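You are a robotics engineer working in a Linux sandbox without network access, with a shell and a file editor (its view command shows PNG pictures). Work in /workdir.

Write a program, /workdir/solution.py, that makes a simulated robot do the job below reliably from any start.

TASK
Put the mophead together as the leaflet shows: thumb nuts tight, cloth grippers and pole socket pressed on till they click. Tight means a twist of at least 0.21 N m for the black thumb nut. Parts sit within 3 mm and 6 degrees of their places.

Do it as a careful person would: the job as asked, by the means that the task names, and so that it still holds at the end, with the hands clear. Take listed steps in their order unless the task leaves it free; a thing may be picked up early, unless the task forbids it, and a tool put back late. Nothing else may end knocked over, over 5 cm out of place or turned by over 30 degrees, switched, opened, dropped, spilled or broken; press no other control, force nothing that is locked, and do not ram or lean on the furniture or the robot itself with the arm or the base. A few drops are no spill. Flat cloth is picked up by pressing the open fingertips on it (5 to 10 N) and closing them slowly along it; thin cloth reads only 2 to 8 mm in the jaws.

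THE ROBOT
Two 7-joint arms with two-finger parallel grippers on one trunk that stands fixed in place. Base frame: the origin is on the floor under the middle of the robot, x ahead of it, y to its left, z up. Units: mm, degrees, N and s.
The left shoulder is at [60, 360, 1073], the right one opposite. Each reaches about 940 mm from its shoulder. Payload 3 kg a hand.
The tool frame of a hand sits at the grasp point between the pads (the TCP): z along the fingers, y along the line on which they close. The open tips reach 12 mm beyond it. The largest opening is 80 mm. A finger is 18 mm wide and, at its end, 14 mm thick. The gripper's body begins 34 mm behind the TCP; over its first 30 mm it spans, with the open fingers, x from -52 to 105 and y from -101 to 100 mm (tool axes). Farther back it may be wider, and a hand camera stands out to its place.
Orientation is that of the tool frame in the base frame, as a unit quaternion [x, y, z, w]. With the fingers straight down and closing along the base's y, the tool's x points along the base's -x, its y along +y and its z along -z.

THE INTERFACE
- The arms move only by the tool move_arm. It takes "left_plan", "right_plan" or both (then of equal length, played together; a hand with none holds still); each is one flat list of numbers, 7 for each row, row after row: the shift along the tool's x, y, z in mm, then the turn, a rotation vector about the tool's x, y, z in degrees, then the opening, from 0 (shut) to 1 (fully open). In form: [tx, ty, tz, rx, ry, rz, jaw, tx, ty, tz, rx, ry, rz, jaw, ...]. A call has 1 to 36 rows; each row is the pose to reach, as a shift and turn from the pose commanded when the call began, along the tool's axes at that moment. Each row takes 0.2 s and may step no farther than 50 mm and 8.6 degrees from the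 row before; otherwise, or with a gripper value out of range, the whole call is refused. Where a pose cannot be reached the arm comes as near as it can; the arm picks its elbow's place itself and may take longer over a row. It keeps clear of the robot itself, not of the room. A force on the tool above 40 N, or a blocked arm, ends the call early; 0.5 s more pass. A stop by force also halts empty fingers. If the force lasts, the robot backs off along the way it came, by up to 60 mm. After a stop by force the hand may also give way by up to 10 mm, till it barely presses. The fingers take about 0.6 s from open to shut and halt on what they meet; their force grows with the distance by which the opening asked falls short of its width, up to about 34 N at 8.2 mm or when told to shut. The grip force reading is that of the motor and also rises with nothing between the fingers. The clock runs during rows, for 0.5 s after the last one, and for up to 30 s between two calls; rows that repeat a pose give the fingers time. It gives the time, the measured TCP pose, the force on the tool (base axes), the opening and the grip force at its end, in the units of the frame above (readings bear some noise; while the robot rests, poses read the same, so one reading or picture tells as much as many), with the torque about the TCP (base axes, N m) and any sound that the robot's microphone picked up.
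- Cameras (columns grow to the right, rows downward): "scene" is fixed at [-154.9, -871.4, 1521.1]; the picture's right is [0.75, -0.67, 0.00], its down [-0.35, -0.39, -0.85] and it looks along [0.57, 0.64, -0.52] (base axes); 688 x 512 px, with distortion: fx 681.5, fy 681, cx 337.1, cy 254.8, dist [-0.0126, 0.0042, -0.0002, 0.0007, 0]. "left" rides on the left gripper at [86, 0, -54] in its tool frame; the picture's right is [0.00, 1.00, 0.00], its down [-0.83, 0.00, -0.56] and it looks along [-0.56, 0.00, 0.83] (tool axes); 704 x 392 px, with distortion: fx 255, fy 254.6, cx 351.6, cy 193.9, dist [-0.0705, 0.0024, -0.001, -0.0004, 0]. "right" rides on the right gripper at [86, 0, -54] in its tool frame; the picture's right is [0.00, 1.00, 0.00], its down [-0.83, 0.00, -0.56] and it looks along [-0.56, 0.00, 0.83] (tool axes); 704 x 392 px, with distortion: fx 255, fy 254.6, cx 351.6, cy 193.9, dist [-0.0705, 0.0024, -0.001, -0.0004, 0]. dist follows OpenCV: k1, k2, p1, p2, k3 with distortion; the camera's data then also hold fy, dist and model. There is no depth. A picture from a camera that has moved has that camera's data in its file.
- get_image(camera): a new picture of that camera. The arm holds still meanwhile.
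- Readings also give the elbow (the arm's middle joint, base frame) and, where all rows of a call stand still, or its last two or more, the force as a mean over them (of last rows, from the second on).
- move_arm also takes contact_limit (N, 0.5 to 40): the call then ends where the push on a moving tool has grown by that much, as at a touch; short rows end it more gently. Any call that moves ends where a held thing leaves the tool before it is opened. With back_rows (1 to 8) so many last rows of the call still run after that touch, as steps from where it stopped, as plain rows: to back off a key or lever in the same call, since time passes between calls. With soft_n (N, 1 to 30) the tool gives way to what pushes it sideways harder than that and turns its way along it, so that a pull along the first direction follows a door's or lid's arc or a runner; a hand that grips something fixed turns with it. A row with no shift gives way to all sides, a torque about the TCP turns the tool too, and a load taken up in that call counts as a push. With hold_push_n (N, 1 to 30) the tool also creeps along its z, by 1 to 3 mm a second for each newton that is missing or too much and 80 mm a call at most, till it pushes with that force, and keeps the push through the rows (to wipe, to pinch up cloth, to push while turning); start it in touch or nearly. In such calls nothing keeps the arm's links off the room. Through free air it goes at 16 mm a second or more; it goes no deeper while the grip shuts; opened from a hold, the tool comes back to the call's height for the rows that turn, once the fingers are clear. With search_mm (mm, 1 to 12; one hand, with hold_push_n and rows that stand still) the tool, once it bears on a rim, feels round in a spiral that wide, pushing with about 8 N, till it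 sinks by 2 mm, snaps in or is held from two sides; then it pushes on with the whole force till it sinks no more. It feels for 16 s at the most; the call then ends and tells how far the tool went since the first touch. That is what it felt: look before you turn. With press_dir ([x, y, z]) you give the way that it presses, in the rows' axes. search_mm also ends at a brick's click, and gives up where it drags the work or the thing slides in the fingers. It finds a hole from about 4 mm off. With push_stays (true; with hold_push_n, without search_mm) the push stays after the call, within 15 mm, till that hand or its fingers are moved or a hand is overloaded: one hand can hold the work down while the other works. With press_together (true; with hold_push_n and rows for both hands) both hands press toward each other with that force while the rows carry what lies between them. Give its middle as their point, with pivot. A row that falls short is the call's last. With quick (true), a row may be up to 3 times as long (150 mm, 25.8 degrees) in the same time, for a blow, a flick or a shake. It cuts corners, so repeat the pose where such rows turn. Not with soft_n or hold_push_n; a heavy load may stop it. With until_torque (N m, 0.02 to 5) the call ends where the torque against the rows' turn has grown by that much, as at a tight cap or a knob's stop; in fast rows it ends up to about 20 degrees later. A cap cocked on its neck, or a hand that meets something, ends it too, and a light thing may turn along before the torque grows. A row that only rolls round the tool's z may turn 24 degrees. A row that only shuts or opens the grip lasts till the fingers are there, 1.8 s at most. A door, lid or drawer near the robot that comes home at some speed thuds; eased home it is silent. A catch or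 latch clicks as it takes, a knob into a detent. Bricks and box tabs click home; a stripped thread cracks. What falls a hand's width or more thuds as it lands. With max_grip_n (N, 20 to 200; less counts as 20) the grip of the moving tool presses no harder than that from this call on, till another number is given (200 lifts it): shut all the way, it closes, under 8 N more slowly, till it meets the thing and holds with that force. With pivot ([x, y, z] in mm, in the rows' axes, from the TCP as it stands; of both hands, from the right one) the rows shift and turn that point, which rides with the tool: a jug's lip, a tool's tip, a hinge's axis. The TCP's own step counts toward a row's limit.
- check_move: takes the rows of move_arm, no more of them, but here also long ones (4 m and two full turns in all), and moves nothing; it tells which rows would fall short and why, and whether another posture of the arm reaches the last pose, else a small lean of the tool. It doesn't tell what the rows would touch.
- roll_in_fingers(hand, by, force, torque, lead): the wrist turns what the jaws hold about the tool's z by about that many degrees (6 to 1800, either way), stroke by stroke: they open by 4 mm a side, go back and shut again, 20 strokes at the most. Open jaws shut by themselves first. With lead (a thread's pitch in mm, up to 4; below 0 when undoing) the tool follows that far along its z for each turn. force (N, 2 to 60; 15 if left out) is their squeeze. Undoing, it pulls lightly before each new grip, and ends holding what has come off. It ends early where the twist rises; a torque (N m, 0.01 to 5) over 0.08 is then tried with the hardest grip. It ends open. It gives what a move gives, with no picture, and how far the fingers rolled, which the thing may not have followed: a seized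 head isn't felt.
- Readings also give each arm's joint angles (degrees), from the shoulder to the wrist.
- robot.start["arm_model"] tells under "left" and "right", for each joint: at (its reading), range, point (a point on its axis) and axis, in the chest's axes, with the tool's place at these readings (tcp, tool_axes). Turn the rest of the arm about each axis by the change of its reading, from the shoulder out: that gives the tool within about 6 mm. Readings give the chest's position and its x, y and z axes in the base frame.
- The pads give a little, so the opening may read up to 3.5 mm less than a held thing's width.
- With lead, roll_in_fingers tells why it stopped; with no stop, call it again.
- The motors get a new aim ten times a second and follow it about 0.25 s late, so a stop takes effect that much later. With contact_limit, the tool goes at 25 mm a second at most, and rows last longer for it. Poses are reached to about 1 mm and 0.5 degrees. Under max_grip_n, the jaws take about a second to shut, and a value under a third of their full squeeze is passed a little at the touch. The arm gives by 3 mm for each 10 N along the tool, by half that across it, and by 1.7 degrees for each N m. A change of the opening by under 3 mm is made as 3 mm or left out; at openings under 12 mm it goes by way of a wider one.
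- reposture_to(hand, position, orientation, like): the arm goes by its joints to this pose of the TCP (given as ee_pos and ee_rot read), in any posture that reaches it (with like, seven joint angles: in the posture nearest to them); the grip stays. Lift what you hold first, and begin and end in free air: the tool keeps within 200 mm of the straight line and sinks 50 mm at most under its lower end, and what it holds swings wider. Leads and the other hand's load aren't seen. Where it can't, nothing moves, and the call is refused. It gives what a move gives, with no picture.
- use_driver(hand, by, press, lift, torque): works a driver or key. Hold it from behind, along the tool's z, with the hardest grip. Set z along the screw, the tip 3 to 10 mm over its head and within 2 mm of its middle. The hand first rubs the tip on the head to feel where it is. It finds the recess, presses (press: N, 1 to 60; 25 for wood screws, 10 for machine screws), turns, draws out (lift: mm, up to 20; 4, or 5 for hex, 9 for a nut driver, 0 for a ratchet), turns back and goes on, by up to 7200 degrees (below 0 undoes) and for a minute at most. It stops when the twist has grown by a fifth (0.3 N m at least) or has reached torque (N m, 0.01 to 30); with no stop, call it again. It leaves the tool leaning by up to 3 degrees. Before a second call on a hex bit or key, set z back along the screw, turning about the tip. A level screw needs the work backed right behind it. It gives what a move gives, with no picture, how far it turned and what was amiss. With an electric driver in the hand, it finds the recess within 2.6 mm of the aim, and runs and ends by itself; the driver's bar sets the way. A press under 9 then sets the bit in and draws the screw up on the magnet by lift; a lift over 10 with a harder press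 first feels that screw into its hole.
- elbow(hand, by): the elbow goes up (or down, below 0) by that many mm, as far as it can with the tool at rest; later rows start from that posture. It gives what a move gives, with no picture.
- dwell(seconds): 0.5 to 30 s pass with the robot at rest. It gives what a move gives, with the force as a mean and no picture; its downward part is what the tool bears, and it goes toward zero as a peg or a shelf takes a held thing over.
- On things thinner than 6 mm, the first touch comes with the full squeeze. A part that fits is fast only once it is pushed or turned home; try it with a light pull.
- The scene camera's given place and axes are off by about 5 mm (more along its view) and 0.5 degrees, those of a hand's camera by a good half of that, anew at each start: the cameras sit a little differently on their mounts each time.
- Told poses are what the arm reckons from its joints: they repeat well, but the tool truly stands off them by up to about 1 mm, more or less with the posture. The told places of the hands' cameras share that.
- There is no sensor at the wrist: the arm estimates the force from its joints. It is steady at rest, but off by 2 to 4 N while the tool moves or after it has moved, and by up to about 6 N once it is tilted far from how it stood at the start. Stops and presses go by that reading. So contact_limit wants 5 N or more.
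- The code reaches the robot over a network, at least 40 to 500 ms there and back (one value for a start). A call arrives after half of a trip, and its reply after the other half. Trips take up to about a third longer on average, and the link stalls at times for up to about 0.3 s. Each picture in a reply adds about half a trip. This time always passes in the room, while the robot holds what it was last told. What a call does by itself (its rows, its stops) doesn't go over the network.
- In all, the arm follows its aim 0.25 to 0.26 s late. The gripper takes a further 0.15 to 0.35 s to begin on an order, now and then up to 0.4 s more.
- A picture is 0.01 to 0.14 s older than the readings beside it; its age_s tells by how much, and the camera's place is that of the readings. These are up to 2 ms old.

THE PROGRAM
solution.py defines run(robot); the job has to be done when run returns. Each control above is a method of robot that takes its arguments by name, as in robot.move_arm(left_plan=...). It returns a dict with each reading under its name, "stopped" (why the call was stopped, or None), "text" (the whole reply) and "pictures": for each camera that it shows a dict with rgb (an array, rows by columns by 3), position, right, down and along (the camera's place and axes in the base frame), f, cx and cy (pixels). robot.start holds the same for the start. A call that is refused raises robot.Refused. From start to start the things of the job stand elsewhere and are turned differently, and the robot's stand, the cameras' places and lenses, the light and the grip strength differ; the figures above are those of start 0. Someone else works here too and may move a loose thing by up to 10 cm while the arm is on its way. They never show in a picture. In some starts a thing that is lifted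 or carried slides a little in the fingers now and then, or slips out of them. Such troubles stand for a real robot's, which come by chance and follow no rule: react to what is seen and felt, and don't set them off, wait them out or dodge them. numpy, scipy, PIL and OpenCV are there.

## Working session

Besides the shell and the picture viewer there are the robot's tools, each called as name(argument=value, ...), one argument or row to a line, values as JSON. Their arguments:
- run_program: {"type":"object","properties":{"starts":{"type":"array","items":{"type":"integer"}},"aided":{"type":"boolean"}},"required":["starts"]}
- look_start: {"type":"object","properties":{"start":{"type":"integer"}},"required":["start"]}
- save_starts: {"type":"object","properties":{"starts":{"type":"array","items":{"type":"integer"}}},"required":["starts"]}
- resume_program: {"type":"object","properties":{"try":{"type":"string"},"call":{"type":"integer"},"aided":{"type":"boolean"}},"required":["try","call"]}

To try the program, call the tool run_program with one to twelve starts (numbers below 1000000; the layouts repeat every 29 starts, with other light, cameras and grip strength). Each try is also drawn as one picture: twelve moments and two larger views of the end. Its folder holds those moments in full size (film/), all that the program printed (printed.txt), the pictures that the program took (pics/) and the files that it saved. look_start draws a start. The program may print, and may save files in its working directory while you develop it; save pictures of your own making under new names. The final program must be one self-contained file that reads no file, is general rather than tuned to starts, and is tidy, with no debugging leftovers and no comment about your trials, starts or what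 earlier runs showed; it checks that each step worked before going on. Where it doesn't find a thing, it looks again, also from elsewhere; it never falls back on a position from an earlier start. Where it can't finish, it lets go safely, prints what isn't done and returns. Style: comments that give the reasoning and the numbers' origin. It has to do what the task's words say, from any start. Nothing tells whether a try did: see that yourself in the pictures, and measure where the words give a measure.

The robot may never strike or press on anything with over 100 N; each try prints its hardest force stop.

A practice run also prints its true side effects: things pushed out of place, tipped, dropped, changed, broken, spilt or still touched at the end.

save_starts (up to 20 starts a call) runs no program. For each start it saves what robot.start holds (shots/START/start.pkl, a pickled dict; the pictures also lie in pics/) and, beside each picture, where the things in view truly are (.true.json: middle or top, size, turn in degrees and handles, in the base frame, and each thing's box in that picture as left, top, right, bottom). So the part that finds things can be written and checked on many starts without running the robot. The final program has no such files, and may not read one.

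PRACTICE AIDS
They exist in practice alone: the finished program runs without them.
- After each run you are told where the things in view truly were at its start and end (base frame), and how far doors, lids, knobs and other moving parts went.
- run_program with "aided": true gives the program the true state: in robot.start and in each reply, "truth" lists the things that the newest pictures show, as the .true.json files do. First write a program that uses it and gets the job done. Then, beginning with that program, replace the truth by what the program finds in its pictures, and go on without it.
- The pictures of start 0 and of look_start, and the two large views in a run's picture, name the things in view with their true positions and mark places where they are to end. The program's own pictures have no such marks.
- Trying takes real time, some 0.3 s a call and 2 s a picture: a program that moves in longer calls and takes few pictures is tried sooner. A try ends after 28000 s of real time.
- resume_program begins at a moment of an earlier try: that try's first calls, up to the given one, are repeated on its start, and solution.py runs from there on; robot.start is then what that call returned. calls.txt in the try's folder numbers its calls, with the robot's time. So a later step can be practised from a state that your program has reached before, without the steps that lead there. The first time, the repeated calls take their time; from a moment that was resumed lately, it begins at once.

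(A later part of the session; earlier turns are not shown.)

```bash
cd /workdir && cat src/d_motion.py src/e_plan.py
```

```text
# ---------------------------------------------------------------------------
# Moving. A stance is a hand's place as five numbers: x, y, z, yaw and pitch. At pitch 0 the fingers
# point down and the camera looks along the yaw; a pitch over 0 swings the fingers forward and the camera
# down. The yaw counts on past 180 degrees, so that a move never winds the wrist into its stop.
# ---------------------------------------------------------------------------

class Trouble(Exception):
    """Something did not go as planned; a new look and a new try may mend it."""


def tool_at(stance):
    return pose(stance[:3], spin(UP * stance[3]) @ spin((0, -stance[4], 0)) @ np.diag([-1, 1, -1]))


def stance_of(tool, near_yaw):
    yaw = near_yaw + wrap(heading(tool[:3, 1]) - 90 - near_yaw)
    ahead, _, up = spin(UP * -yaw) @ tool[:3, 2]
    return np.array([*tool[:3, 3], yaw, np.degrees(np.arctan2(ahead, -up))])


def stance_for(at, grip, near_yaw):
    """The stance that gives a part the pose at, when grip is its pose in the tool's axes."""
    stance = stance_of(at @ np.linalg.inv(grip), near_yaw)
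    stance[:3] += at[:3, 3] - place(tool_at(stance), grip[:3, 3])
    return stance


def raised(stance, by):
    return stance + (0, 0, by, 0, 0)


class Arm:
    """One arm, with its camera and what it holds."""

    def __init__(self, robot, name):
        self.robot, self.name, self.side = robot, name, SIDE[name]
        self.shoulder = np.array([60.0, 360 * self.side, 1073])
        self.park = np.array([400, 520 * self.side, 1040, 0, 0], float)  # high up, out of the other arm's way
        self.reading = robot.start
        self.camera = Camera(robot.start["pictures"][name], self.tool)
        self.opening = 80.0
        self.load = None  # the part in the jaws, with its pose in the tool's axes
        self.lost_at = []  # the way that the hand went while a part last slipped out of them
        self.clicks = 0  # how many have been heard in its moves
        self.aim = self.tool  # the pose last commanded, from which the rows of the next call count
        self.stance = stance_of(self.aim, self.easy_yaw(self.aim[:3, 3]))

    @property
    def tool(self):
        return pose(self.reading[self.name + "_ee_pos"],
                    Rotation.from_quat(self.reading[self.name + "_ee_rot"]).as_matrix())

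    @property
    def width(self):
        return self.reading[self.name + "_width"]

    def easy_yaw(self, position):
        """The yaw at which the last joint stands in the middle of its range."""
        return heading(position[:3] - self.shoulder) - 45 * self.side

    def stance_at(self, position, yaw, pitch=0):
        """The stance with that yaw, wound the way that is easiest on the wrist."""
        easy = self.easy_yaw(position)
        return np.array([*position, easy + wrap(yaw - easy), pitch])

    def strain(self, stance):
        """0 for an easy stance, 1 near the end of a joint's range. The lengths are those of the arm's model."""
        along = tool_at(stance)[:3, 2]
        out = stance[:3] - 207 * along - self.shoulder
        aside = out - (out @ along) * along
        span = np.linalg.norm(out - 88 * aside / np.linalg.norm(aside))  # from the shoulder to the sixth joint
        outward = 90 - angle_between(along, out * (1, 1, 0))
        return max((span - 470) / 236, (300 - span) / 90,  # the elbow allows 201 to 719 mm
                   outward / 55,  # the sixth joint ends soon after, as the fingers point away from the shoulder
                   abs(stance[3] - self.easy_yaw(stance)) / 150)  # the last one turns 164 degrees either way

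    def rows(self, stances):
        steps = [np.linalg.inv(self.aim) @ tool_at(stance) for stance in stances]
        return {self.name + "_plan": [float(number) for step in steps
                                      for number in (*step[:3, 3], *spin_of(step[:3, :3]), self.opening / 80)]}

    def still_rows(self, count):
        return {self.name + "_plan": [0, 0, 0, 0, 0, 0, float(self.opening / 80)] * count}

    def reaches(self, stances):
        """Asks the robot whether the hand can go through these stances, from where it is."""
        path = [self.stance]
        for stance in stances:
            path += list(np.linspace(path[-1], stance, int(np.abs(stance - path[-1])[3:].max() / 60) + 2)[1:])
        try:
            return "fall short" not in self.robot.check_move(**self.rows(path[1:]))["text"]
        except self.robot.Refused:
            return False

    def take_stock(self):
        """After a stop or a push, the pose commanded is about the one measured."""
        self.aim = self.tool
        self.stance = stance_of(self.aim, self.stance[3])

    def order(self, rows, stance=None, **options):
        """Runs rows that end at a stance, or else stand still. Tells whether the hand was stopped."""
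        start = self.tool[:3, 3]
        try:
            self.reading = self.robot.move_arm(**rows, **options)
        except self.robot.Refused as refusal:
            raise Trouble(f"the {self.name} arm refused a move: {refusal}") from refusal
        if stance is not None:
            self.stance, self.aim = stance, tool_at(stance)
        stopped = self.reading["stopped"] or ""
        if stopped or "hold_push_n" in options:
            self.take_stock()
        self.clicks += sum(line.startswith("heard") and ("snap" in line or "click" in line)
                           for line in self.reading["text"].splitlines())
        if self.load and (self.width < 4 or "left the tool" in stopped):
            kind, self.load, self.lost_at = self.load.kind, None, np.linspace(start, self.tool[:3, 3], 5)
            raise Trouble(f"the {kind} slipped out of the {self.name} hand")
        return bool(stopped)

    def move(self, to, step=45, turn=7, **options):
        """Moves in a straight line, by rows of step mm and turn degrees (the robot allows 50 and 8.6).

        Tells whether the hand was stopped.
        """
        askew = np.linalg.norm(spin_of(tool_at(self.stance)[:3, :3].T @ self.aim[:3, :3]))
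        count = max(np.linalg.norm((to - self.stance)[:3]) / step,
                    np.linalg.norm((to - self.stance)[3:]) / max(turn - askew, 1), 1)
        path = np.linspace(self.stance, to, int(np.ceil(count)) + 1)[1:]
        return any(self.order(self.rows([*part, part[-1]]), part[-1], **options)
                   for part in np.array_split(path, (len(path) - 1) // 24 + 1))  # a call turns under 180 degrees

    def miss(self, stance):
        """How far the hand, as measured, falls short of a stance."""
        return stance - stance_of(self.tool, stance[3])

    def go(self, to, **options):
        """A move through free air, which has to arrive."""
        for _ in range(3):
            if self.move(to, **options):
                raise Trouble(f"the {self.name} hand was stopped on its way: {self.reading['stopped']}")
            if np.abs(self.miss(to)).max() < 3:  # poses are reached to about 1 mm
                return
            self.take_stock()
        raise Trouble(f"the {self.name} hand does not reach {to[:3].round()}")

    def settle(self, to):
        """Takes out some of the last millimetre that friction in the joints leaves."""
        for _ in range(2):
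            if np.abs(self.miss(to) * (1, 1, 0.5, 0.5, 0.5)).max() > 0.5:
                self.move(self.stance + self.miss(to), step=10)

    def lower(self, by):
        """Goes straight down and stops at a touch (the force reading is off by up to 4 N in a move)."""
        return self.move(raised(self.stance, -by), step=3, contact_limit=7)

    def push(self, by, force):
        """Pushes straight down, so slowly that a part that snaps in is not run hard into its stop."""
        return self.move(raised(self.stance, -by), step=1, contact_limit=force)

    def bear_down(self, force, rows=3, **options):
        """Keeps a force straight down, whichever way the hand points."""
        self.order(self.still_rows(rows), hold_push_n=force, press_dir=[float(v) for v in -self.aim[2, :3]], **options)

    def grip(self, opening):
        self.opening = min(opening, 80)
        self.order(self.still_rows(1))

    def let_go(self):
        self.load = None
        self.grip(self.width + 11)  # the pads give by up to 3.5 mm

    def look(self):
        picture = self.robot.get_image(camera=self.name)["pictures"][self.name]
        return View(picture, self.camera, self.width, self.load)


# ---------------------------------------------------------------------------
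# The bench as the robot knows it, and the stances that it allows
# ---------------------------------------------------------------------------

# For each kind, in mm and degrees: the width that the jaws close on, and how far up its axis they take it;
# how far over its seat it first meets the frame, and how far over it it comes to rest before it is pressed
# or screwed home; the lean from which it still drops upright, about half of that at which it would topple.
Handling = collections.namedtuple("Handling", "width hold entry rest lean")
HANDLING = {"cloth gripper": Handling(29, 7, 7, 1.5, 20), "post": Handling(18, 15, 14, 0, 18),
            "plate": Handling(42, 4.5, 42, 0, 40), "nut": Handling(28, 3, 11, 6, 35),
            "ring": Handling(30, 3, 34, 0, 35), "socket": Handling(28, 22, 21, 11, 12)}

# The leaflet's steps in their order; each seat is a part at its place in the frame's axes.
SEATS = [*[Thing("cloth gripper", pose((*hole, 16))) for hole in HOLES],
         Thing("post", pose((0, 0, 43))), Thing("plate", pose((0, 0, 33))),
         *[Thing("nut", pose((*stud, 43))) for stud in STUDS],
         Thing("ring", pose((0, 0, 43))), Thing("socket", pose((0, 0, 85)))]

HOVER = 72  # over a grasp: the camera sees the part in front of the fingers and its neighbours around it
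BODY = PALM + CAMERA_BODY + WRIST

# A way to take a part. next is the stance at its seat or, for a part that has to be stood up first, the pitch
# at which to let go of it; None where the part is only to be laid elsewhere.
Grasp = collections.namedtuple("Grasp", "merit arm part stance width next")


def best_first(choices):
    return sorted(choices, key=lambda choice: -choice[0])


def tip_depth(pitch):
    """How far the lowest corner of the fingers lies under the TCP."""
    return 12.3 * np.cos(np.radians(pitch)) + 9.5 * abs(np.sin(np.radians(pitch)))


def standing_pitch(load, tilt):
    """The pitch at which a hand can set its load on the bench with about that tilt, and by how much it misses it."""
    choices = [(np.inf, 0)]
    for pitch in range(-50, 50, 5):
        tool = tool_at([0, 0, 0, 0, pitch])
        part = load.within(tool)
        if Thing("hand", tool, BODY).bottom > min(part.bottom, -tip_depth(pitch)) + 6:
            choices.append((abs(part.tilt - tilt), pitch))
    return min(choices)[::-1]


def resting_pitch(load):
    """The pitch at which a hand sets its load down upright or, failing that, nearest to another of its rests."""
    choices = [standing_pitch(load, tilt) for tilt in TILTS[load.kind]]
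    return choices[0][0] if choices[0][1] <= HANDLING[load.kind].lean else min(choices, key=lambda item: item[1])[0]


class Room:
    """All that a hand has to keep clear of. A wary hand keeps clear of the doubtful points too."""

    def __init__(self, things, clutter, doubtful):
        self.things = things
        self.sure = np.concatenate([clutter, *[thing.wire() for thing in things]])
        self.points = np.concatenate([self.sure, doubtful])

    def clearance(self, stance, opening, load=None, wary=True):
        """The least distance of the hand and its load from anything, up to 30 mm. Only the tips may near the bench."""
        tool = tool_at(stance)
        moving = [Thing("hand", tool, BODY + fingers(round(opening)))] + ([load.within(tool)] if load else [])
        corners = np.concatenate([thing.corners() for thing in moving])
        low, high = corners.min(axis=0) - 30, corners.max(axis=0) + 30
        points = self.points if wary else self.sure
        near = points[np.all((points > low) & (points < high), axis=1)]
        corners = corners[corners[:, 2] < 1010]  # nothing stands higher than the leaflet
        return min(Thing("hand", tool, BODY).bottom - BENCH,
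                   *[thing.distance(near).min(initial=30) for thing in moving],
                   *[thing.distance(corners).min(initial=30) for thing in self.things])

    def merit(self, arm, stance, opening, doubt=True):
        """How good a stance is; None if it will not do. Room counts most, and doubtful room is the last resort.

        Things and the hand are each known to about 1 mm, so 2 mm is the least room that will do.
        """
        strain = arm.strain(stance)
        for wary in (True, False)[:1 + doubt] if strain <= 1 else ():
            clearance = self.clearance(stance, opening, wary=wary)
            if clearance > 2:
                return min(clearance, 15) - 6 * strain ** 2 - 40 * (not wary)
        return None


class Scene:
    """The frame with what is mounted on it, the loose parts, and everything else."""

    def __init__(self):
        self.frame = self.leaflet = self.outline = None
        self.mounted, self.loose, self.rests = [], [], []
        self.clutter = self.doubtful = np.zeros((0, 3))

    def things(self, *without):
        return [thing for thing in (self.frame, *self.loose, *self.rests, self.leaflet)
                if thing is not None and thing not in without]

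    def room(self, *without):
        return Room(self.things(*without), self.clutter, self.doubtful)

    def map_clutter(self, views):
        self.clutter, self.doubtful, self.outline = find_clutter(views, self.things(self.leaflet), self.leaflet)

    def frame_solids(self, without=None):
        """The frame's shape with the mounted parts in it."""
        return SHAPES["frame"] + [Solid(place(seat.at, solid.points), solid.colour)
                                  for seat in self.mounted if seat is not without for solid in seat.solids]

    def set_mounted(self, seats):
        self.mounted = seats
        self.frame.solids = self.frame_solids()

    def grasps(self, arms, part, *without):
        """All ways to take a part, the best first.

        The hand leans, or takes a long part off its middle or by its ends, where nothing else leaves it room.
        """
        handling, room = HANDLING[part.kind], self.room(part, *without)
        hold, level = part.middle + handling.hold * part.axis, spin(UP * part.yaw)[:, 0]
        if part.kind == "plate":
            ways = [(hold - offset * way * level, 90 - 90 * way, handling.width, offset / 4)  # not under the camera
                    for offset in (0, 25, 50) for way in (1, -1)]
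        elif part.leans:
            length = np.ptp(part.corners() @ part.axis)
            ways = [(hold - share * length * level, turn, handling.width, 8 * share)
                    for share in ((0, 0.3, 0.6) if part.kind == "socket" else [0]) for turn in (0, 180)]
            ways += [(part.middle, turn, length, 4) for turn in (90, -90) if abs(part.tilt - 90) < 8]
        else:
            ways = [(hold, turn, handling.width, 0) for turn in range(0, 360, 15)]
        pitches = (0, 15, -15, -30) + (() if part.upright else (-40, -45, -50))
        grasps = []
        for arm, (point, turn, width, flaw), pitch in itertools.product(arms, ways, pitches):
            stance = arm.stance_at(point, part.yaw + turn, pitch)
            stance[:2] -= 5 * tool_at(stance)[:2, 2]
            # The tips end 7 mm under that point, where they stay off the frame at the seat; or well under the
            # middle of something round. They always stay 2.5 mm over what the part lies on.
            stance[2] = max(point[2] - (10 if part.leans else 7.3), part.bottom + 2.5) + tip_depth(pitch)
            merit = room.merit(arm, stance, min(width + 12, 80))
            if merit is not None:
                grasps.append(Grasp(merit - flaw - abs(pitch) / 2.5, arm, part, stance, width, None))
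        return best_first(grasps)

    def seatings(self, arm, seat, grip, room):
        """The stances at which an arm can bring a part that it holds so into a seat, each with its merit."""
        goal = self.frame.at @ seat.at
        turns = (0, 180) if seat.kind in ("post", "plate") else range(0, 360, 15)
        stances = [stance_for(turned(goal, turn), grip, arm.easy_yaw(goal[:3, 3])) for turn in turns]
        rated = [(room.merit(arm, raised(stance, 6), HANDLING[seat.kind].width + 8), stance) for stance in stances]
        return best_first(item for item in rated if item[0] is not None)

    def useful_grasps(self, arms, part, seat):
        """The best few ways to take a part that bring it into a seat, or a quarter turn nearer to standing up."""
        def extended(grasp):
            load = part.within(np.linalg.inv(tool_at(grasp.stance)))
            if part.upright:
                for merit, stance in self.seatings(grasp.arm, seat, load.at, room)[:1]:
                    yield grasp._replace(merit=grasp.merit + merit - gap(grasp.stance, stance) / 40, next=stance)
            else:
                pitch, miss = standing_pitch(load, 90 if part.tilt > 135 else 0)
                if miss <= HANDLING[part.kind].lean:
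                    yield grasp._replace(merit=grasp.merit - miss / 2, next=pitch)

        room = self.room(part)
        return best_first(better for arm in arms for better in itertools.islice(
            itertools.chain.from_iterable(map(extended, self.grasps([arm], part))), 5))

    def free_stances(self, arm, pitch):
        """Stances at which an arm can set its load down on the bare bench, the nearest first.

        They leave it room to topple and be taken again: 70 mm to the edge, 50 to other things, 80 to the leaflet.
        """
        room = self.room()
        spots = level_grid(WORKSPACE, 30, BENCH).reshape(-1, 3)
        for spot in sorted(spots[inset(self.outline, spots) > 70], key=lambda spot: gap(spot, arm.stance)):
            if np.linalg.norm(room.points[:, :2] - spot[:2], axis=1).min() < 50 or self.leaflet.distance(spot) < 80:
                continue
            stances = [np.array([*spot, arm.easy_yaw(spot) + turn, pitch]) for turn in range(-120, 121, 30)]
            for stance in sorted(stances, key=arm.strain):
                stance[2] += max(BENCH - arm.load.within(tool_at(stance)).bottom, tip_depth(pitch))
                if arm.strain(stance) < 0.8 and room.clearance(raised(stance, 6), arm.width + 12, arm.load) > 11:
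                    yield stance
```

```bash
cd /workdir && sed -n 1,290p src/f_job.py
```

```text
# ---------------------------------------------------------------------------
# The job
# ---------------------------------------------------------------------------

# The stances from which the cameras see all of the workspace, about 330 mm under them, and most of it from
# several sides. The hands stay over all that stands on the bench and short of the leaflet.
SURVEY = [("left", (440, 220, 967, 0, -34)), ("right", (440, -180, 967, 0, -34)), ("left", (620, 430, 978, 0, -22)),
          ("left", (640, 380, 980, -150, 0)), ("left", (655, 200, 992, 0, -18)), ("right", (655, -180, 992, 0, -18))]
NUT_RUN = 2160  # degrees: a nut that is set on its stud stands 6 mm over the plate, and the thread's pitch is 1 mm
TRIES = 10  # for each step


class Job:
    """The robot at its work: what it knows, and the steps."""

    def __init__(self, robot):
        self.arms = [Arm(robot, name) for name in HANDS]
        self.arm = self.arms[0]  # the one at work; the other is parked
        self.scene = Scene()
        self.calibrated = []
        self.clicked = []  # the seats whose parts were heard to click home
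        self.failed = []  # the stances of grasps that came to nothing

    # ----- getting about -----

    def travel(self, arm, to):
        """Goes from free air to free air by the lowest way that keeps 15 mm off everything."""
        if self.scene.leaflet is None:  # the first looks are taken from over all that stands on the bench
            return arm.go(to)
        room = self.scene.room()

        def clearance(stance):
            return room.clearance(stance, max(arm.opening, arm.width), arm.load)

        start = arm.stance
        enough = np.clip(min(clearance(start), clearance(to)) - 1, 2, 15)
        count = int(max(gap(start, to), 2 * np.abs(to - start)[3:].max()) / 20) + 2
        for height in np.arange(min(start[2], to[2], 1080), 1100, 20):
            first, second = (raised(stance, max(height - stance[2], 0)) for stance in (start, to))
            if all(clearance(stance) >= enough for stance in np.linspace(first, second, count)):
                break
        for stance in (first, second, to):
            if np.abs(stance - arm.stance).max() > 0.01:  # where the room is doubtful, the hand feels its way in
                arm.go(stance, **({"step": 5, "contact_limit": 8} if clearance(stance) < 0 else {}))

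    def other(self, arm):
        return self.arms[arm is self.arms[0]]

    def work_with(self, arm):
        """Parks the other arm, as the arms' links are not part of the room."""
        self.arm = arm
        self.travel(self.other(arm), self.other(arm).park)

    def withdraw(self, arm):
        """Straight up, out of the work; the tips end over the mounted post."""
        arm.go(raised(arm.stance, max(50, 830 - arm.stance[2])))

    def stances_over(self, point, opening, yaws=range(0, 360, 30)):
        """Arms and stances that put the TCP at a point, the best first; staying as the hands are counts too."""
        room, choices = self.scene.room(), []
        for arm, yaw in itertools.product(self.arms, yaws):
            stance = arm.stance_at(point, yaw)
            merit = room.merit(arm, stance, opening, doubt=False)
            if merit is not None:
                choices.append((merit - (abs(stance[3] - arm.stance[3]) / 50 if arm is self.arm else 4), arm, stance))
        return [choice[1:] for choice in best_first(choices)]

    # ----- looking -----

    def survey(self):
        """Looks all over the bench and learns anew where everything is."""
        scene, views = self.scene, []
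        for name, stance in SURVEY:
            arm = self.arms[HANDS.index(name)]
            self.travel(arm, np.array(stance, float))
            views.append(arm.look())
        self.find_frame(views)
        scene.leaflet = find_leaflet(views, scene.frame)
        if len(self.calibrated) < len(self.arms):
            for arm in self.arms:
                if arm not in self.calibrated:
                    views += self.calibrate(arm, [view for view in views if view.camera is arm.camera])
            scene.leaflet = find_leaflet(views, scene.frame)
        last_seen = [part.middle for part in scene.loose] + [at for arm in self.arms for at in arm.lost_at]
        self.find_parts(views[:len(SURVEY)])
        scene.map_clutter(views)
        for arm in self.arms:
            if arm.load:  # it hides a part of the bench, and after a trouble it is better taken anew
                self.set_down(arm, resting_pitch(arm.load))
                return self.survey()
        for kind in filter(self.missing, HANDLING):
            self.search(kind, views[:len(SURVEY)], last_seen)
            scene.map_clutter(views)

    def find_frame(self, views):
        """Finds the frame, with what is mounted on it, in the view that shows it best."""
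        scene = self.scene
        solids = scene.frame_solids()
        score, frame = max((hit for view in views for hit in find(view, "frame", [], solids=solids)),
                           key=lambda hit: hit[0], default=(0, None))
        if score < 0.45:
            raise Trouble("the frame is not to be seen")
        # The frame is alike from both ends; keep its ends named as they were.
        frame.at = turned(frame.at, 180 * (abs(wrap(frame.yaw - (scene.frame.yaw if scene.frame else 90))) > 90))
        scene.frame = frame

    def calibrate(self, arm, far_views):
        """Looks at the frame from far and near and from three sides tell how the camera sits on the hand."""
        frame = self.scene.frame
        self.work_with(arm)
        views = []
        for ahead, height, yaw, pitch in ((0, 885, 0, -20), (10, 865, 45, 0), (10, 865, -45, 0), (20, 845, 0, 0)):
            self.travel(arm, np.array([frame.middle[0] + ahead, frame.middle[1], height, yaw, pitch]))
            views.append(arm.look())
        share, _ = fit(far_views + views, frame, [], level_play(frame, 10, 5), search=20, calibrate=True)
        if share < 0.75:
            arm.camera.error = np.eye(4)
            raise Trouble(f"the {arm.name} camera's looks at the frame do not agree")
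        self.calibrated.append(arm)
        return views

    def missing(self, kind):
        """How many parts of a kind are neither mounted, held nor known to lie somewhere."""
        known = self.scene.mounted + self.scene.loose + [arm.load for arm in self.arms if arm.load]
        return sum(seat.kind == kind for seat in SEATS) - sum(thing.kind == kind for thing in known)

    def find_parts(self, views):
        """Finds the loose parts; the large ones first, as they may hide small ones."""
        scene = self.scene
        scene.loose, scene.rests = [], []
        for kind in ("post", "plate", "socket", "cloth gripper", "ring", "nut"):
            others = scene.things()
            hits = [hit for view in views if self.missing(kind) for hit in find(view, kind, others)]
            for score, part in best_first(hits):
                if self.missing(kind) and score > 0.7 and all(thing.distance(part.middle) > 5 for thing in scene.loose):
                    if fit(views, part, others, level_play(part, 4, 4))[0] < 0.6:
                        continue  # the views do not agree: it lies some other way than it was thought to
                    scene.loose.append(part)
                    if kind == "plate" and part.middle[2] > BENCH + 10:
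                        scene.rests = [Thing("rest", shifted(part.at, -16 * UP))]

    def search(self, kind, views, last_seen):
        """Looks for parts that have fallen or lie half hidden, from near by and three sides at each likely spot."""
        def odds_against(spot):
            """A part is likelier near where one went missing, and a large thing of its colour is something else."""
            large = np.linalg.norm(scene.doubtful - (*spot[:2], BENCH + 90), axis=1).min(initial=np.inf) < 15
            return min((gap(spot, at) for at in gone), default=0) / 250 + large

        scene = self.scene
        gone = [at for at in last_seen if all(gap(at, part.middle) > 10 for part in scene.loose)]
        spots = itertools.islice(stray_spots(views, kind, scene.things(), WORKSPACE, scene.outline), 60)
        for _, spot in best_first((score - odds_against(spot), spot) for score, spot in spots)[:5]:
            close, yaws = [], []
            for arm, stance in self.stances_over(spot + UP * HOVER, 80) + self.stances_over(spot + UP * 2 * HOVER, 80):
                if len(close) < 3 and all(abs(wrap(stance[3] - yaw)) > 70 for yaw in yaws):
                    self.work_with(arm)
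                    if arm.reaches([stance]):
                        arm.opening = 80
                        self.travel(arm, stance)
                        close.append(arm.look())
                        yaws.append(stance[3])
            area = [(middle - 70, middle + 70) for middle in spot[:2]]
            for _, spot in itertools.islice(stray_spots(close, kind, scene.things(), area, scene.outline), 2):
                score, part = find_fallen(close, kind, scene.things(), spot)
                if score > 0.55:
                    scene.loose.append(part)
                    if not self.missing(kind):
                        return
                    break

    def locate(self, arm, part):
        """Looks at a loose part from near by, where it ought to lie within 10 mm."""
        view = arm.look()
        search = 10 * view.lens[0, 0] / np.linalg.norm(part.middle - view.eye)
        share, count = fit([view], part, self.scene.things(part), level_play(part, 10, 10), search=search)
        if share < 0.68 or count < 25:
            raise Trouble(f"the {part.kind} is not where it was seen")
        return view

    def read_socket(self, socket):
        """Looks into one end of the socket and makes its axis point to the ribbed end, where the bore is wide.

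        Where a lying one leaves no room for that, it is read once it has been stood up on a free spot.
        """
        for back in (0, 30, 60):
            choices = []
            for way in (socket.axis, -socket.axis):
                if way[2] > -0.5:  # the camera looks in at about 45 degrees
                    point = socket.middle + way * (35 + back) + UP * (35 + back)
                    choices += self.stances_over(point, 50, [heading(-way)] if socket.leans else range(0, 360, 30))
            for arm, stance in choices[:1]:
                self.work_with(arm)
                arm.opening = 50
                self.travel(arm, stance)
                view = self.locate(arm, socket)
                ribs_near = bore_radius(view, socket) > 9.9  # the two ends read about 9.2 and 10.6 mm
                if ribs_near != (socket.axis @ (view.eye - socket.middle) > 0):
                    socket.at = socket.at @ pose(rotation=spin((180, 0, 0)))
                return

    def follow_frame(self, arm, view):
        """Finds the frame anew: it is light and creeps, and the hand's error drops out if one view shows both."""
        frame = self.scene.frame
        seen = Thing("frame", frame.at, frame.solids)
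        others = self.scene.things(frame) + ([arm.load.within(view.tool)] if arm.load else [])
        share, count = fit([view], seen, others, level_play(frame, 5, 2), search=15)
        if share < 0.45 or count < 60:
            raise Trouble("the frame is not where it was seen")
        frame.at = seen.at

    def follow_load(self, arm, view, taken):
        """Finds the held part between the jaws, whose closing shifts it by up to 3 mm from where it was taken."""
        part = arm.load.within(view.tool)
        share, _ = fit([view], part, self.scene.things(), level_play(part, 2, 3), search=10)
        seen = part.within(np.linalg.inv(view.tool))
        if share < 0.25 or np.linalg.norm(seen.middle - taken.middle) > 4.5:
            raise Trouble(f"the {part.kind} has slid in the jaws")
        arm.load = seen

    def inspect(self, seat, rest=0):
        """Looks, from up to three sides, whether a part sits in its seat or at most so much over it."""
        scene = self.scene
        for arm, stance in self.stances_over(place(scene.frame.at, (*seat.middle[:2], seat.top + 55)), 50)[:9:3]:
            self.work_with(arm)
            self.travel(arm, stance)
            view = arm.look()
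            self.follow_frame(arm, view)
            part = Thing(seat.kind, shifted(scene.frame.at @ seat.at, UP * rest))
            others = [Thing("frame", scene.frame.at, scene.frame_solids(seat)), *scene.things(scene.frame)]
            share, count = fit([view], part, others, [0.3, 0.3, 3 + rest, 2, 2, 0], search=6 + 1.5 * rest)
            if share > 0.55 and count > 25 and -2 < part.middle[2] - BENCH - seat.middle[2] < rest + 2:
                return True
        return False

    # ----- handling -----

    def reachable(self, grasps):
        """The best of these grasps that the arm itself says it can go through; those that failed before come last."""
        def failures(grasp):
            return sum(np.abs(grasp.stance - stance).max() < 8 for stance in self.failed)

        for grasp in sorted(best_first(grasps), key=failures)[:10]:
            way = [raised(grasp.stance, HOVER), grasp.stance]
            if grasp.part.upright and grasp.next is not None:
                way += [way[0], raised(grasp.next, HOVER), grasp.next]
            self.work_with(grasp.arm)
            if grasp.arm.reaches(way):
                return grasp
        return None

    def take(self, grasp):
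        """Brings the open jaws round a part, looking at it on the way down, and lifts it."""
        arm, part = grasp.arm, grasp.part
        grip = np.linalg.inv(tool_at(grasp.stance)) @ part.at
        arm.opening = min(grasp.width + 12, 80)
        self.failed.append(grasp.stance)
        self.travel(arm, raised(grasp.stance, HOVER))
        self.locate(arm, part)
        stance = stance_for(part.at, grip, grasp.stance[3])
        arm.settle(raised(stance, HOVER))
        if arm.move(raised(stance, 1), step=5, contact_limit=8):
            raise Trouble(f"the hand met something on its way down to the {part.kind}")
        arm.settle(stance)
        arm.grip(0)
        if not -4.5 < arm.width - grasp.width < 2.5:  # the pads give by up to 3.5 mm
            raise Trouble(f"the jaws closed to {arm.width} mm where the {part.kind} was")
        self.failed.pop()
        self.scene.loose.remove(part)
        arm.load = part.within(np.linalg.inv(arm.tool))
        arm.load.at[1, 3] = grip[1, 3]  # the jaws have centred it
        arm.go(raised(arm.stance, HOVER - 10))

    def set_down(self, arm, pitch, suits=lambda part: True):
        """Puts the held part on the nearest free spot where it lies in a way that suits."""
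        scene = self.scene
        self.work_with(arm)
        for stance in itertools.islice(scene.free_stances(arm, pitch), 300):
            if suits(settled(arm.load.within(tool_at(stance)))) and arm.reaches([raised(stance, 50), stance]):
                self.travel(arm, raised(stance, 50))
                arm.go(raised(stance, 20))
                arm.lower(24)
                scene.loose.append(settled(arm.load.within(arm.tool)))
                arm.let_go()
                return self.withdraw(arm)
        raise Trouble(f"there is no free spot for the {arm.load.kind}")

    def make_room(self, parts):
        """Lays a neighbour aside that keeps the hands from one of these parts."""
```

```bash
cd /workdir && sed -n 290,530p src/f_job.py; cat build.sh; cat dev/drop.py; cat dev/harness.py
```

```text
        """Lays a neighbour aside that keeps the hands from one of these parts."""
        scene = self.scene
        for part, neighbour in itertools.product(parts, scene.loose):
            if 0 < gap(part.middle, neighbour.middle) < 150 and scene.grasps(self.arms, part, neighbour):
                grasp = self.reachable(scene.grasps(self.arms, neighbour))
                if grasp:
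                    self.take(grasp)
                    return self.set_down(grasp.arm, grasp.stance[4], lambda laid: gap(laid.middle, part.middle) > 150)
        raise Trouble(f"no hand can get at the {parts[0].kind}")

    def fetch(self, seat):
        """Picks up a part for a seat, after standing it up or laying it where there is room, if need be."""
        def easy_to_take(part):
            return any(scene.room().clearance(grasp.stance, grasp.width + 12) > 7
                       for grasp in scene.useful_grasps(self.arms, part, seat))

        scene = self.scene
        for _ in range(8):  # making room, two quarter turns and the grasp itself, twice over
            parts = [part for part in scene.loose if part.kind == seat.kind]
            if not parts:
                raise Trouble(f"no loose {seat.kind} is to be seen")
            if seat.kind == "socket":
                self.read_socket(parts[0])
            parts = [part for part in parts if part.upright] or parts
            grasp = (self.reachable(grasp for part in parts for grasp in scene.useful_grasps(self.arms, part, seat))
                     or self.reachable(grasp for part in parts for grasp in scene.grasps(self.arms, part)))
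            if grasp is None:
                self.make_room(parts)
                continue
            self.take(grasp)
            if grasp.next is not None and grasp.part.upright:
                return grasp.arm
            self.set_down(grasp.arm, grasp.stance[4] if grasp.next is None else grasp.next, easy_to_take)
        raise Trouble(f"the {seat.kind} could not be taken as it has to be")

    def put(self, arm, seat):
        """Brings the held part into its seat, by eye and then by feel, and lets go."""
        scene, handling, taken = self.scene, HANDLING[seat.kind], arm.load
        for _, stance in scene.seatings(arm, seat, taken.at, scene.room()):
            if arm.reaches([raised(stance, HOVER), stance]):
                break
        else:
            raise Trouble(f"the {arm.name} hand cannot bring the {seat.kind} to its place")
        goal = np.linalg.inv(scene.frame.at) @ tool_at(stance) @ taken.at
        self.travel(arm, raised(stance, handling.entry + 30))

        def over_seat(height):
            return raised(stance_for(scene.frame.at @ goal, arm.load.at, arm.stance[3]), height)

        def height():
            return arm.load.within(arm.tool).middle[2] - BENCH - seat.middle[2]

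        clicks = arm.clicks
        for _ in range(2):
            for look in range(3):
                view = arm.look()
                self.follow_frame(arm, view)
                self.follow_load(arm, view, taken)
                if not look:
                    arm.go(over_seat(height()))
                    arm.go(over_seat(handling.entry + 4))
                elif np.abs(arm.miss(over_seat(handling.entry + 4))[:2]).max() < 0.5:
                    break
                arm.settle(over_seat(handling.entry + 4))
            arm.lower(handling.entry + 6)
            for feeling in ({"rows": 6 + handling.entry // 3}, {"search_mm": 3}):
                if height() > handling.rest + 2.5:  # a light push slides it off a chamfer, a spiral off a rim
                    arm.bear_down(8, **feeling)
            if arm.clicks > clicks or height() < handling.rest + 2.5:
                arm.let_go()
                scene.set_mounted([*scene.mounted, seat])
                self.withdraw(arm)
                self.clicked += [seat] * (arm.clicks > clicks)
                return
            arm.go(raised(arm.stance, handling.entry + 25 - height()))
        raise Trouble(f"the {seat.kind} does not go into its place")

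    def touch_down(self, arm, stance):
        """Shuts the fingers and sets them on something that is part of the frame, at about that stance."""
        frame = self.scene.frame
        on_frame = np.linalg.inv(frame.at) @ tool_at(stance)
        self.work_with(arm)
        arm.opening = 0
        self.travel(arm, raised(stance, 45))
        self.follow_frame(arm, arm.look())
        stance = raised(stance_of(frame.at @ on_frame, stance[3]), 10)
        arm.go(stance)
        arm.settle(stance)
        arm.lower(16)

    def press_home(self, seat):
        """Presses a part down with the shut fingers till it clicks. In the jaws it could not right itself."""
        rest = HANDLING[seat.kind].rest
        top = place(self.scene.frame.at, (*seat.middle[:2], seat.top + rest))
        for arm, stance in self.stances_over(top + UP * (tip_depth(0) + 5), 0)[:2]:
            clicks = arm.clicks
            self.touch_down(arm, raised(stance, -5))
            arm.push(rest + 12, 31)  # push fits take up to 25 N; the arm gives by 3 mm for each 10 N
            self.withdraw(arm)
            if arm.clicks > clicks:
                return self.clicked.append(seat)
        raise Trouble(f"the {seat.kind} does not click")

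    def hold_frame(self, helper, end):
        """Holds the light frame down by one end, leaning away from its middle as far as there is room."""
        frame = self.scene.frame
        point = place(frame.at, (124 * end, 0, 14.7))  # on its top, between the cloth grippers and the rim
        room = self.scene.room(frame)
        stances = [helper.stance_at(point + UP * tip_depth(pitch), heading(frame.middle - point), pitch)
                   for pitch in (16, 12, 8, 4, 0)]
        self.touch_down(helper, max(stances, key=lambda stance: min(room.clearance(stance, 0), 8)))
        helper.bear_down(15, rows=6, push_stays=True)  # 0.6 N m at the nut, 172 mm away, drags here with 3.5 N

    def tighten(self, seat):
        """One hand turns the nut stroke by stroke, while the other holds the frame by its far end."""
        frame = self.scene.frame
        inward = heading(frame.at[:3, :3] @ -seat.middle)
        arm = self.arms[HANDS.index("right" if inward > 0 else "left")]
        helper = self.other(arm)
        self.hold_frame(helper, -np.sign(seat.middle[0]))

        def stance(turn, height=0):  # the tips stay 2.5 mm over the plate
            return np.array([*place(frame.at, seat.middle + UP * (9 + height)), inward + turn, 0])

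        self.arm, arm.opening = arm, 38.5  # 5 mm to either side of the nut, which keeps the fingers off the post
        self.travel(arm, stance(0, 50))
        self.follow_frame(arm, arm.look())
        arm.go(stance(0, 22))
        if arm.move(stance(0), step=5, contact_limit=8):
            raise Trouble("the hand met something on its way down to the nut")
        swing = next((swing for swing in (60, 50, 40, 30) if arm.reaches([stance(swing + 3), stance(-swing - 3)])), 20)

        def stroke(**options):
            """Turns the nut clockwise once; gives how far the hand got."""
            arm.go(stance(swing), turn=8)
            arm.settle(stance(swing))
            arm.grip(0)
            if abs(arm.width - 27) > 3:  # the nut's 28 mm, less what the pads give
                raise Trouble(f"the jaws closed to {arm.width} mm on the nut")
            arm.move(arm.stance - (0, 0, 0, 2 * swing, 0), **options)
            swept = inward + swing - arm.stance[3]
            arm.let_go()
            return swept

        # The twist reading is too noisy to end the run down; on a seated nut the pads slip at 0.4 to 0.6 N m,
        # which does no harm. Then the nut has to stand 0.3 N m, well over the 0.21 asked, twice in a row.
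        for _ in range(int(np.ceil(NUT_RUN / (2 * swing))) + 1):
            stroke(turn=8)
        held = 0
        for _ in range(10):
            held = held + 1 if stroke(turn=3, until_torque=0.3) < 25 else 0
            if held == 2:
                break
        arm.go(stance(0))
        self.withdraw(arm)
        self.withdraw(helper)
        if held < 2:
            raise Trouble("the nut does not get tight")

    # ----- the leaflet's steps -----

    def mount(self, seat):
        """Does one step, or what is left of it."""
        scene, rest = self.scene, HANDLING[seat.kind].rest
        for part in list(scene.loose):  # one that fell may have found its place by itself
            off = part.middle - place(scene.frame.at, seat.middle)
            in_place = part.kind == seat.kind and part.upright and np.hypot(*off[:2]) < 3 and off[2] < rest + 2
            if in_place and seat not in scene.mounted:
                scene.loose.remove(part)
                scene.set_mounted([*scene.mounted, seat])
        if seat not in scene.mounted:
            self.put(self.fetch(seat), seat)
        if not self.inspect(seat, rest):
            scene.set_mounted([other for other in scene.mounted if other is not seat])
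            raise Trouble(f"the {seat.kind} does not sit in its place")
        if seat.kind == "nut":
            self.tighten(seat)
        elif rest and seat not in self.clicked:
            self.press_home(seat)
        if rest and not self.inspect(seat):
            raise Trouble(f"the {seat.kind} has not gone all the way down")

    def clear_hands(self):
        """Takes both hands out of the work; where one is in the other's way, a second round frees it."""
        for arm in self.arms:
            if not arm.load and arm.opening == 0 and arm.width > 4:  # shut on something that is not to be lifted
                with contextlib.suppress(Trouble):
                    arm.let_go()
        for arm in self.arms:
            if arm.stance[2] < 900:
                with contextlib.suppress(Trouble):
                    self.withdraw(arm)
        for arm in self.arms * 2:
            with contextlib.suppress(Trouble):
                self.travel(arm, arm.park)

    def empty_hands(self):
        """Sets down what is still held: on a free spot, or else on whatever lies under it."""
        for arm in self.arms:
            if arm.load:
                with contextlib.suppress(Trouble):
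                    self.set_down(arm, resting_pitch(arm.load))
            if arm.load:
                with contextlib.suppress(Trouble):
                    arm.lower(arm.stance[2] - BENCH)
                    arm.let_go()

    def assemble(self, steps):
        """Works through the steps and strikes them off. After any trouble it looks over the bench and tries again."""
        troubles, lost = 0, True
        while steps and troubles < TRIES:
            try:
                if lost:
                    self.survey()
                self.mount(steps[0])
                steps.pop(0)
                troubles, lost = 0, False
            except (Trouble, ValueError, cv2.error) as trouble:  # the last two: pictures that make no sense
                print(f"Looking again: {trouble}.")
                troubles, lost = troubles + 1, True
                self.clear_hands()

    def run(self):
        steps = list(SEATS)
        try:
            self.assemble(steps)
        finally:
            self.empty_hands()
            self.clear_hands()
            print("Not done: " + ", ".join(seat.kind for seat in steps) if steps else "The mophead is put together.")


def run(robot):
    Job(robot).run()
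#!/bin/bash
cd /workdir
if [ "$1" = final ]; then cat src/[a-z]_*.py > solution.py; else cat src/[a-z]_*.py dev/harness.py > solution.py; fi
python -c "import ast;ast.parse(open('solution.py').read())"

# ===== development: drop each part once on its way to the seat =====
DROP = dict(done=set(), rng=None)
_put = Job.put
def put(self, arm, seat):
    if DROP['rng'] is None: DROP['rng'] = np.random.default_rng(int(self.scene.frame.middle[0] * 10) + SEED)
    rng = DROP['rng']
    if id(seat) in DROP['done'] or SEATS.index(seat) not in DROP_AT: return _put(self, arm, seat)
    DROP['done'].add(id(seat))
    goal = place(self.scene.frame.at, seat.middle)
    f = rng.uniform(0, 0.95)
    to = arm.stance.copy(); to[:2] += f * (goal[:2] - to[:2]); to[2] += 25 * f; to[4] = rng.choice([0, 0, -25, 20])
    self.travel(arm, to)
    way = np.r_[goal[:2] - to[:2], 0, 0, 0]; way *= rng.uniform(0, 25) / np.linalg.norm(way)
    arm.opening = 70
    arm.move(to + 5 * way, step=np.linalg.norm(way) + .1)
    note('DROP', kind=seat.kind, at=to)
    arm.opening = 0
    arm.order(arm.still_rows(6))
    raise Trouble('not dropped')
Job.put = put
SEED = 0
DROP_AT = range(10)


# ===== development harness =====
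import pickle, time, traceback
np.set_printoptions(precision=1, suppress=True, linewidth=220)
LOG = dict(looks=[], fits=[], calls=[])
DEV = dict(calls=0, truth=[], time=0, job=None)
NOTES = []
NAMES = {'mop frame': 'frame', 'swivel post': 'post', 'keeper plate': 'plate', 'yellow marker ring': 'ring',
         'pole socket': 'socket', 'black thumb nut': 'nut', 'cloth gripper': 'cloth gripper'}


def fmt(v):
    if isinstance(v, (float, np.floating)): return f"{v:.2f}"
    return str(v)


def note(tag, **kw):
    NOTES.append(f"[{DEV['calls']} t={DEV['time']:.0f}] {tag} " + " ".join(f"{k}={fmt(v)}" for k, v in kw.items()))


_print = print
def print(*a, **k):
    note('PRINT', text=a)
    _print(f"[{DEV['calls']}]", *a, **k)


class Proxy:
    def __init__(self, robot):
        self._r, self.start, self.Refused = robot, robot.start, robot.Refused

    def __getattr__(self, name):
        f = getattr(self._r, name)

        def call(**kw):
            DEV['calls'] += 1
            r = f(**kw)
            DEV['time'] = r.get('time', DEV['time'])
            if name == 'get_image': DEV['truth'] = r.get('truth', [])
            by = [k for k, _ in itertools.groupby(x.name for x in traceback.extract_stack()[:-1] if x.name not in ('order', 'run', '<module>', 'wrapper', 'look', '<genexpr>', 'move', '_run_code'))][-4:]
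            hand = kw.get('camera') or ('left' if 'left_plan' in kw else 'right')
            LOG['calls'].append(dict(n=DEV['calls'], name=name, by=by, hand=hand, opts={k: v for k, v in kw.items() if 'plan' not in k},
                                     r={k: v for k, v in r.items() if k not in ('pictures', 'truth', 'text')},
                                     text=[l for l in r['text'].split('\n') if not l.startswith(('time', 'left', 'right', 'chest'))]))
            heard = [l for l in r['text'].split('\n') if l.startswith('heard')]
            if heard: note('sound', heard=heard, by=by)
            if r.get('stopped') and 'as was asked' not in r['stopped'] and 'amount asked' not in r['stopped']:
                note('stopped', why=r['stopped'][:150], by=by)
            if name == 'move_arm' and ({'lower', 'push', 'bear_down'} & set(by)):
                arm = DEV['job'].arms[HANDS.index(hand)]
                z = r[hand + '_ee_pos'][2]
                if arm.load: z = arm.load.within(pose(r[hand + '_ee_pos'], Rotation.from_quat(r[hand + '_ee_rot']).as_matrix())).middle[2]
                note('touch', by=by[-3:], hand=hand, z=z, force=r[hand + '_ft_force'], stopped=bool(r['stopped']), w=r[hand + '_width'],
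                     went=[l[-22:] for l in r['text'].split('\n') if 'first touch' in l])
            return r
        return call


def dump(t):
    return None if t is None else (t.kind, t.at.copy())


_look = Arm.look
def look(self):
    v = _look(self)
    sc = DEV['job'].scene
    v.number = len(LOG['looks'])
    v.truth = DEV['truth']
    LOG['looks'].append(dict(call=DEV['calls'], hand=self.name, width=self.width, tool=self.tool, seat=self.camera.seat,
                             error=self.camera.error.copy(), load=dump(self.load), truth=DEV['truth'],
                             things=[dump(t) for t in sc.things()], mounted=[dump(t) for t in sc.mounted],
                             by=[f.name for f in traceback.extract_stack()[-4:-1]]))
    return v
Arm.look = look

_fit = fit
def fit(views, thing, others, play, *a, **kw):
    before = thing.at.copy()
    share, count = _fit(views, thing, others, play, *a, **kw)
    by = traceback.extract_stack()[-2].name
    if by not in ('find', 'find_fallen'):
        v = views[-1]
        T = [t for t in v.truth if NAMES.get(t['name']) == thing.kind]
        t = min(T, key=lambda t: gap(t['centre'], thing.middle)) if T else None
        LOG['fits'].append(dict(by=by, look=v.number, kind=thing.kind, before=before, at=thing.at.copy(), share=share,
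                                count=count, truth=t, tool=v.tool))
        err = thing.middle - t['centre'] + UP * 24 * (thing.kind == 'frame') if t else None
        note(by, kind=thing.kind, look=v.number, share=share, n=count, at=thing.middle, moved=thing.middle - before[:3, 3], err=err)
    return share, count

_bore = bore_radius
def bore_radius(view, socket):
    r = _bore(view, socket)
    note('bore', r=r)
    return r

_ff = find_fallen
def find_fallen(views, kind, others, spot):
    score, part = _ff(views, kind, others, spot)
    T = [t for v in views for t in v.truth if NAMES.get(t['name']) == kind]
    t = min(T, key=lambda t: gap(t['centre'], spot)) if T else None
    LOG.setdefault('fallen', []).append(dict(looks=[v.number for v in views], kind=kind, spot=spot, truth=t, at=part and part.at.copy(), score=score))
    note('FALLEN', kind=kind, looks=[v.number for v in views], spot=spot, score=float(score), at=part and part.middle, tilt=part and part.tilt, true=t and (t['centre'], t['tilt']))
    return score, part

_take = Job.take
def take(self, g):
    note('PLAN', kind=g.part.kind, tilt=g.part.tilt, hand=g.arm.name, grasp=g.stance, width=g.width, next=g.next, clearance=self.scene.room(g.part).clearance(g.stance, min(g.width + 12, 80)))
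    return _take(self, g)
Job.take = take

_move = Arm.move
def move(self, to, *a, **kw):
    y = self.stance[3]
    r = _move(self, to, *a, **kw)
    if 'until_torque' in kw:
        nut = None
        if AIDED:
            self.look()
            nut = min([t for t in DEV['truth'] if t['name'] == 'black thumb nut'], key=lambda t: gap(t['centre'], self.stance))['yaw']
        note('torque', swept=y - self.stance[3], of=y - to[3], nut=nut)
    return r
Arm.move = move

AIDED = False
def run(robot):
    global AIDED
    AIDED = 'truth' in robot.start
    job = DEV['job'] = Job(Proxy(robot))
    t0 = time.process_time()
    try:
        job.run()
    except Exception:
        note('CRASH', text=traceback.format_exc())
        _print(traceback.format_exc()[-500:])
    _print('END calls', DEV['calls'], 'time', DEV['time'], 'cpu', round(time.process_time() - t0), 'looks', len(LOG['looks']))
    pickle.dump(LOG, open('log.pkl', 'wb'))
    open('notes.txt', 'w').write('\n'.join(NOTES) + '\n')
```

```bash
cd /workdir && ls runs | tail -30 && cat dev/w.py && cat /tmp/w1.py && cat dev/r.py
```

```text
025_start1
025_start13
025_start14
025_start15
025_start18
025_start2
026_start0
026_start1
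026_start10
026_start12
026_start16
026_start17
026_start19
026_start20
026_start21
026_start22
026_start8
026_start9
027_start1018
027_start1019
027_start1020
027_start1021
027_start1022
027_start1026
027_start1038
027_start1039
027_start1040
027_start1041
027_start1042
027_start1043
exec(open('/workdir/dev/r.py').read())
def bare_run(run):
    d=sorted(glob.glob(f'/workdir/runs/*{run}'))[-1];C=cameras(0)
    fs=[f for f in sorted(glob.glob(d+'/pics/*.png'),key=lambda f:int(f.split('/')[-1].split('_')[0])) if not f.split('/')[-1].startswith('000')]
    def view(i,w=80):
        v=View(picture(fs[i]),C[fs[i].split('_')[-1][:-4]],w);v.name=fs[i].split('/')[-1];return v
    V=[view(i) for i in range(14)]
    job=Job(FakeRobot(0));job.find_frame(V[:6]);fr=job.scene.frame
    for k,h in enumerate(HANDS):
        fit([v for v in V[:6] if v.camera is C[h]]+V[6+4*k:10+4*k],fr,[],level_play(fr,10,5),search=20,calibrate=True)
    job.scene.leaflet=find_leaflet(V,fr);job.find_parts(V[:6])
    sv=[i for i,f in enumerate(fs) if np.abs(place(told_pose(json.load(open(f[:-4]+'.json')))@np.linalg.inv(C['left'].seat),[0,0,0])-(440,220,967)).max()<4]
    return job,view,sv,fs
exec(open('/workdir/dev/w.py').read())
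job,view,sv,fs=bare_run('start1043');sc=job.scene
print(sv,len(fs))
i=sv[1];V=[view(j,0 if fs[j].endswith('right.png') else 38) for j in range(i,i+6)]
sc.set_mounted(SEATS[:5]);job.find_frame(V);job.find_parts(V);sc.map_clutter(V)
print([(p.kind,p.middle.round()) for p in sc.loose])
for s,spot in itertools.islice(stray_spots(V,'plate',sc.things(),WORKSPACE,sc.outline),10): print(round(s,2),spot.round())
C=[view(j) for j in range(i+6,sv[2])]
print([v.tool[:3,3].round() for v in C])
for k in range(0,6,3):
    close=C[k:k+3];spot=close[0].tool[:3,3]-UP*72
    area=[(m-70,m+70) for m in spot[:2]]
    for s,sp in itertools.islice(stray_spots(close,'plate',sc.things(),area,sc.outline),2):
        t=time.time();score,p=find_fallen(close,'plate',sc.things(),sp);print(k,round(s,2),sp.round(),score,p and (p.middle.round(),p.tilt),time.time()-t)
sheet([label(overlay(v,[],scale=1),v.name) for v in V[:2]+C[:4]],2)
exec(open('/workdir/dev/t.py').read())
class Cam: pass
def runlog(run):
    run=sorted(glob.glob(f'/workdir/runs/*{run}'))[-1]
    L=pickle.load(open(run+'/log.pkl','rb'))
    fs=[f for f in sorted(glob.glob(run+'/pics/*.png'),key=lambda f:int(f.split('/')[-1].split('_')[0])) if not f.split('/')[-1].startswith('000')]
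    fs=fs[len(fs)-len(L['looks']):]
    for e,f in zip(L['looks'],fs): e['file']=f
    L['run']=run
    return L
def getview(L,i):
    e=L['looks'][i];c=Cam();c.seat=e['seat'];c.error=e['error'].copy()
    later=[x for x in L['looks'][i:] if x['hand']==e['hand'] and not np.allclose(x['error'],np.eye(4))]
    if np.allclose(c.error,np.eye(4)) and later: c.error=later[0]['error'].copy()
    load=Thing(*e['load']) if e['load'] else None
    v=View(picture(e['file']),c,e['width'],load)
    sc=Scene();sc.mounted=[Thing(*m) for m in e['mounted']]
    T=[]
    for k,at in e['things']:
        if k=='leaflet': T.append(leaflet_at(at[:3,3],heading(at[:3,0])))
        elif k=='frame': T.append(Thing(k,at.copy(),sc.frame_solids()))
        else: T.append(Thing(k,at.copy()))
    v.things,v.load,v.e=T,load,e
    v.fits=[f for f in L['fits'] if f['look']==i]
    return v
def fitted(v):
    return [Thing(f['kind'],f['at'],v.things[0].solids if f['kind']=='frame' else None) for f in v.fits if f['by']!='find_parts']
def label(im,s):
    cv2.putText(im,str(s),(3,14),0,.5,(0,255,255),1);return im
class FakeRobot:
    def __init__(s,start): s.start=pickle.load(open(f'/workdir/shots/{start%29}/start.pkl','rb'))
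def replay_survey(run,start,idx=range(13),n=5):
    L=runlog(run);V=[getview(L,i) for i in idx]
    job=Job(FakeRobot(start));sc=job.scene
    fr=[f for f in L['fits'] if f['by']=='calibrate'][-1];sc.frame=Thing('frame',fr['at'].copy())
    sc.leaflet=find_leaflet(V,sc.frame)
    job.find_parts(V[:n])
    sc.map_clutter(V)
    return job,V,L
def topview(job,L=None,S=.9):
    sc=job.scene
    im=np.full((int(720*S),int(1060*S),3),40,np.uint8)
    P=lambda p:(int((580-p[1])*S),int((900-p[0])*S))
    cv2.polylines(im,[np.array([P(p) for p in sc.outline[:,0]])],True,(120,120,120))
    for p in sc.clutter[np.argsort(sc.clutter[:,2])]:
        h=(p[2]-740)/130;cv2.circle(im,P(p),3,(int(255*(1-h)),int(255*(1-abs(2*h-1))),int(255*h)),-1)
    for t in sc.things():
        c=t.corners();c=c[c[:,2]<870] if t.kind=='leaflet' else c
        cv2.polylines(im,[cv2.convexHull(np.array([P(p) for p in c]))],True,(255,255,255))
    if L:
        for t in {(t['name'],tuple(t['centre'])):t for e in L['looks'][:13] for t in e['truth']}.values():
            if t['name'] not in NAMES: cv2.circle(im,P(t['centre']),4,(255,0,255),-1);cv2.putText(im,t['name'][:12],P(t['centre']),0,.4,(255,255,255))
    return im
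```

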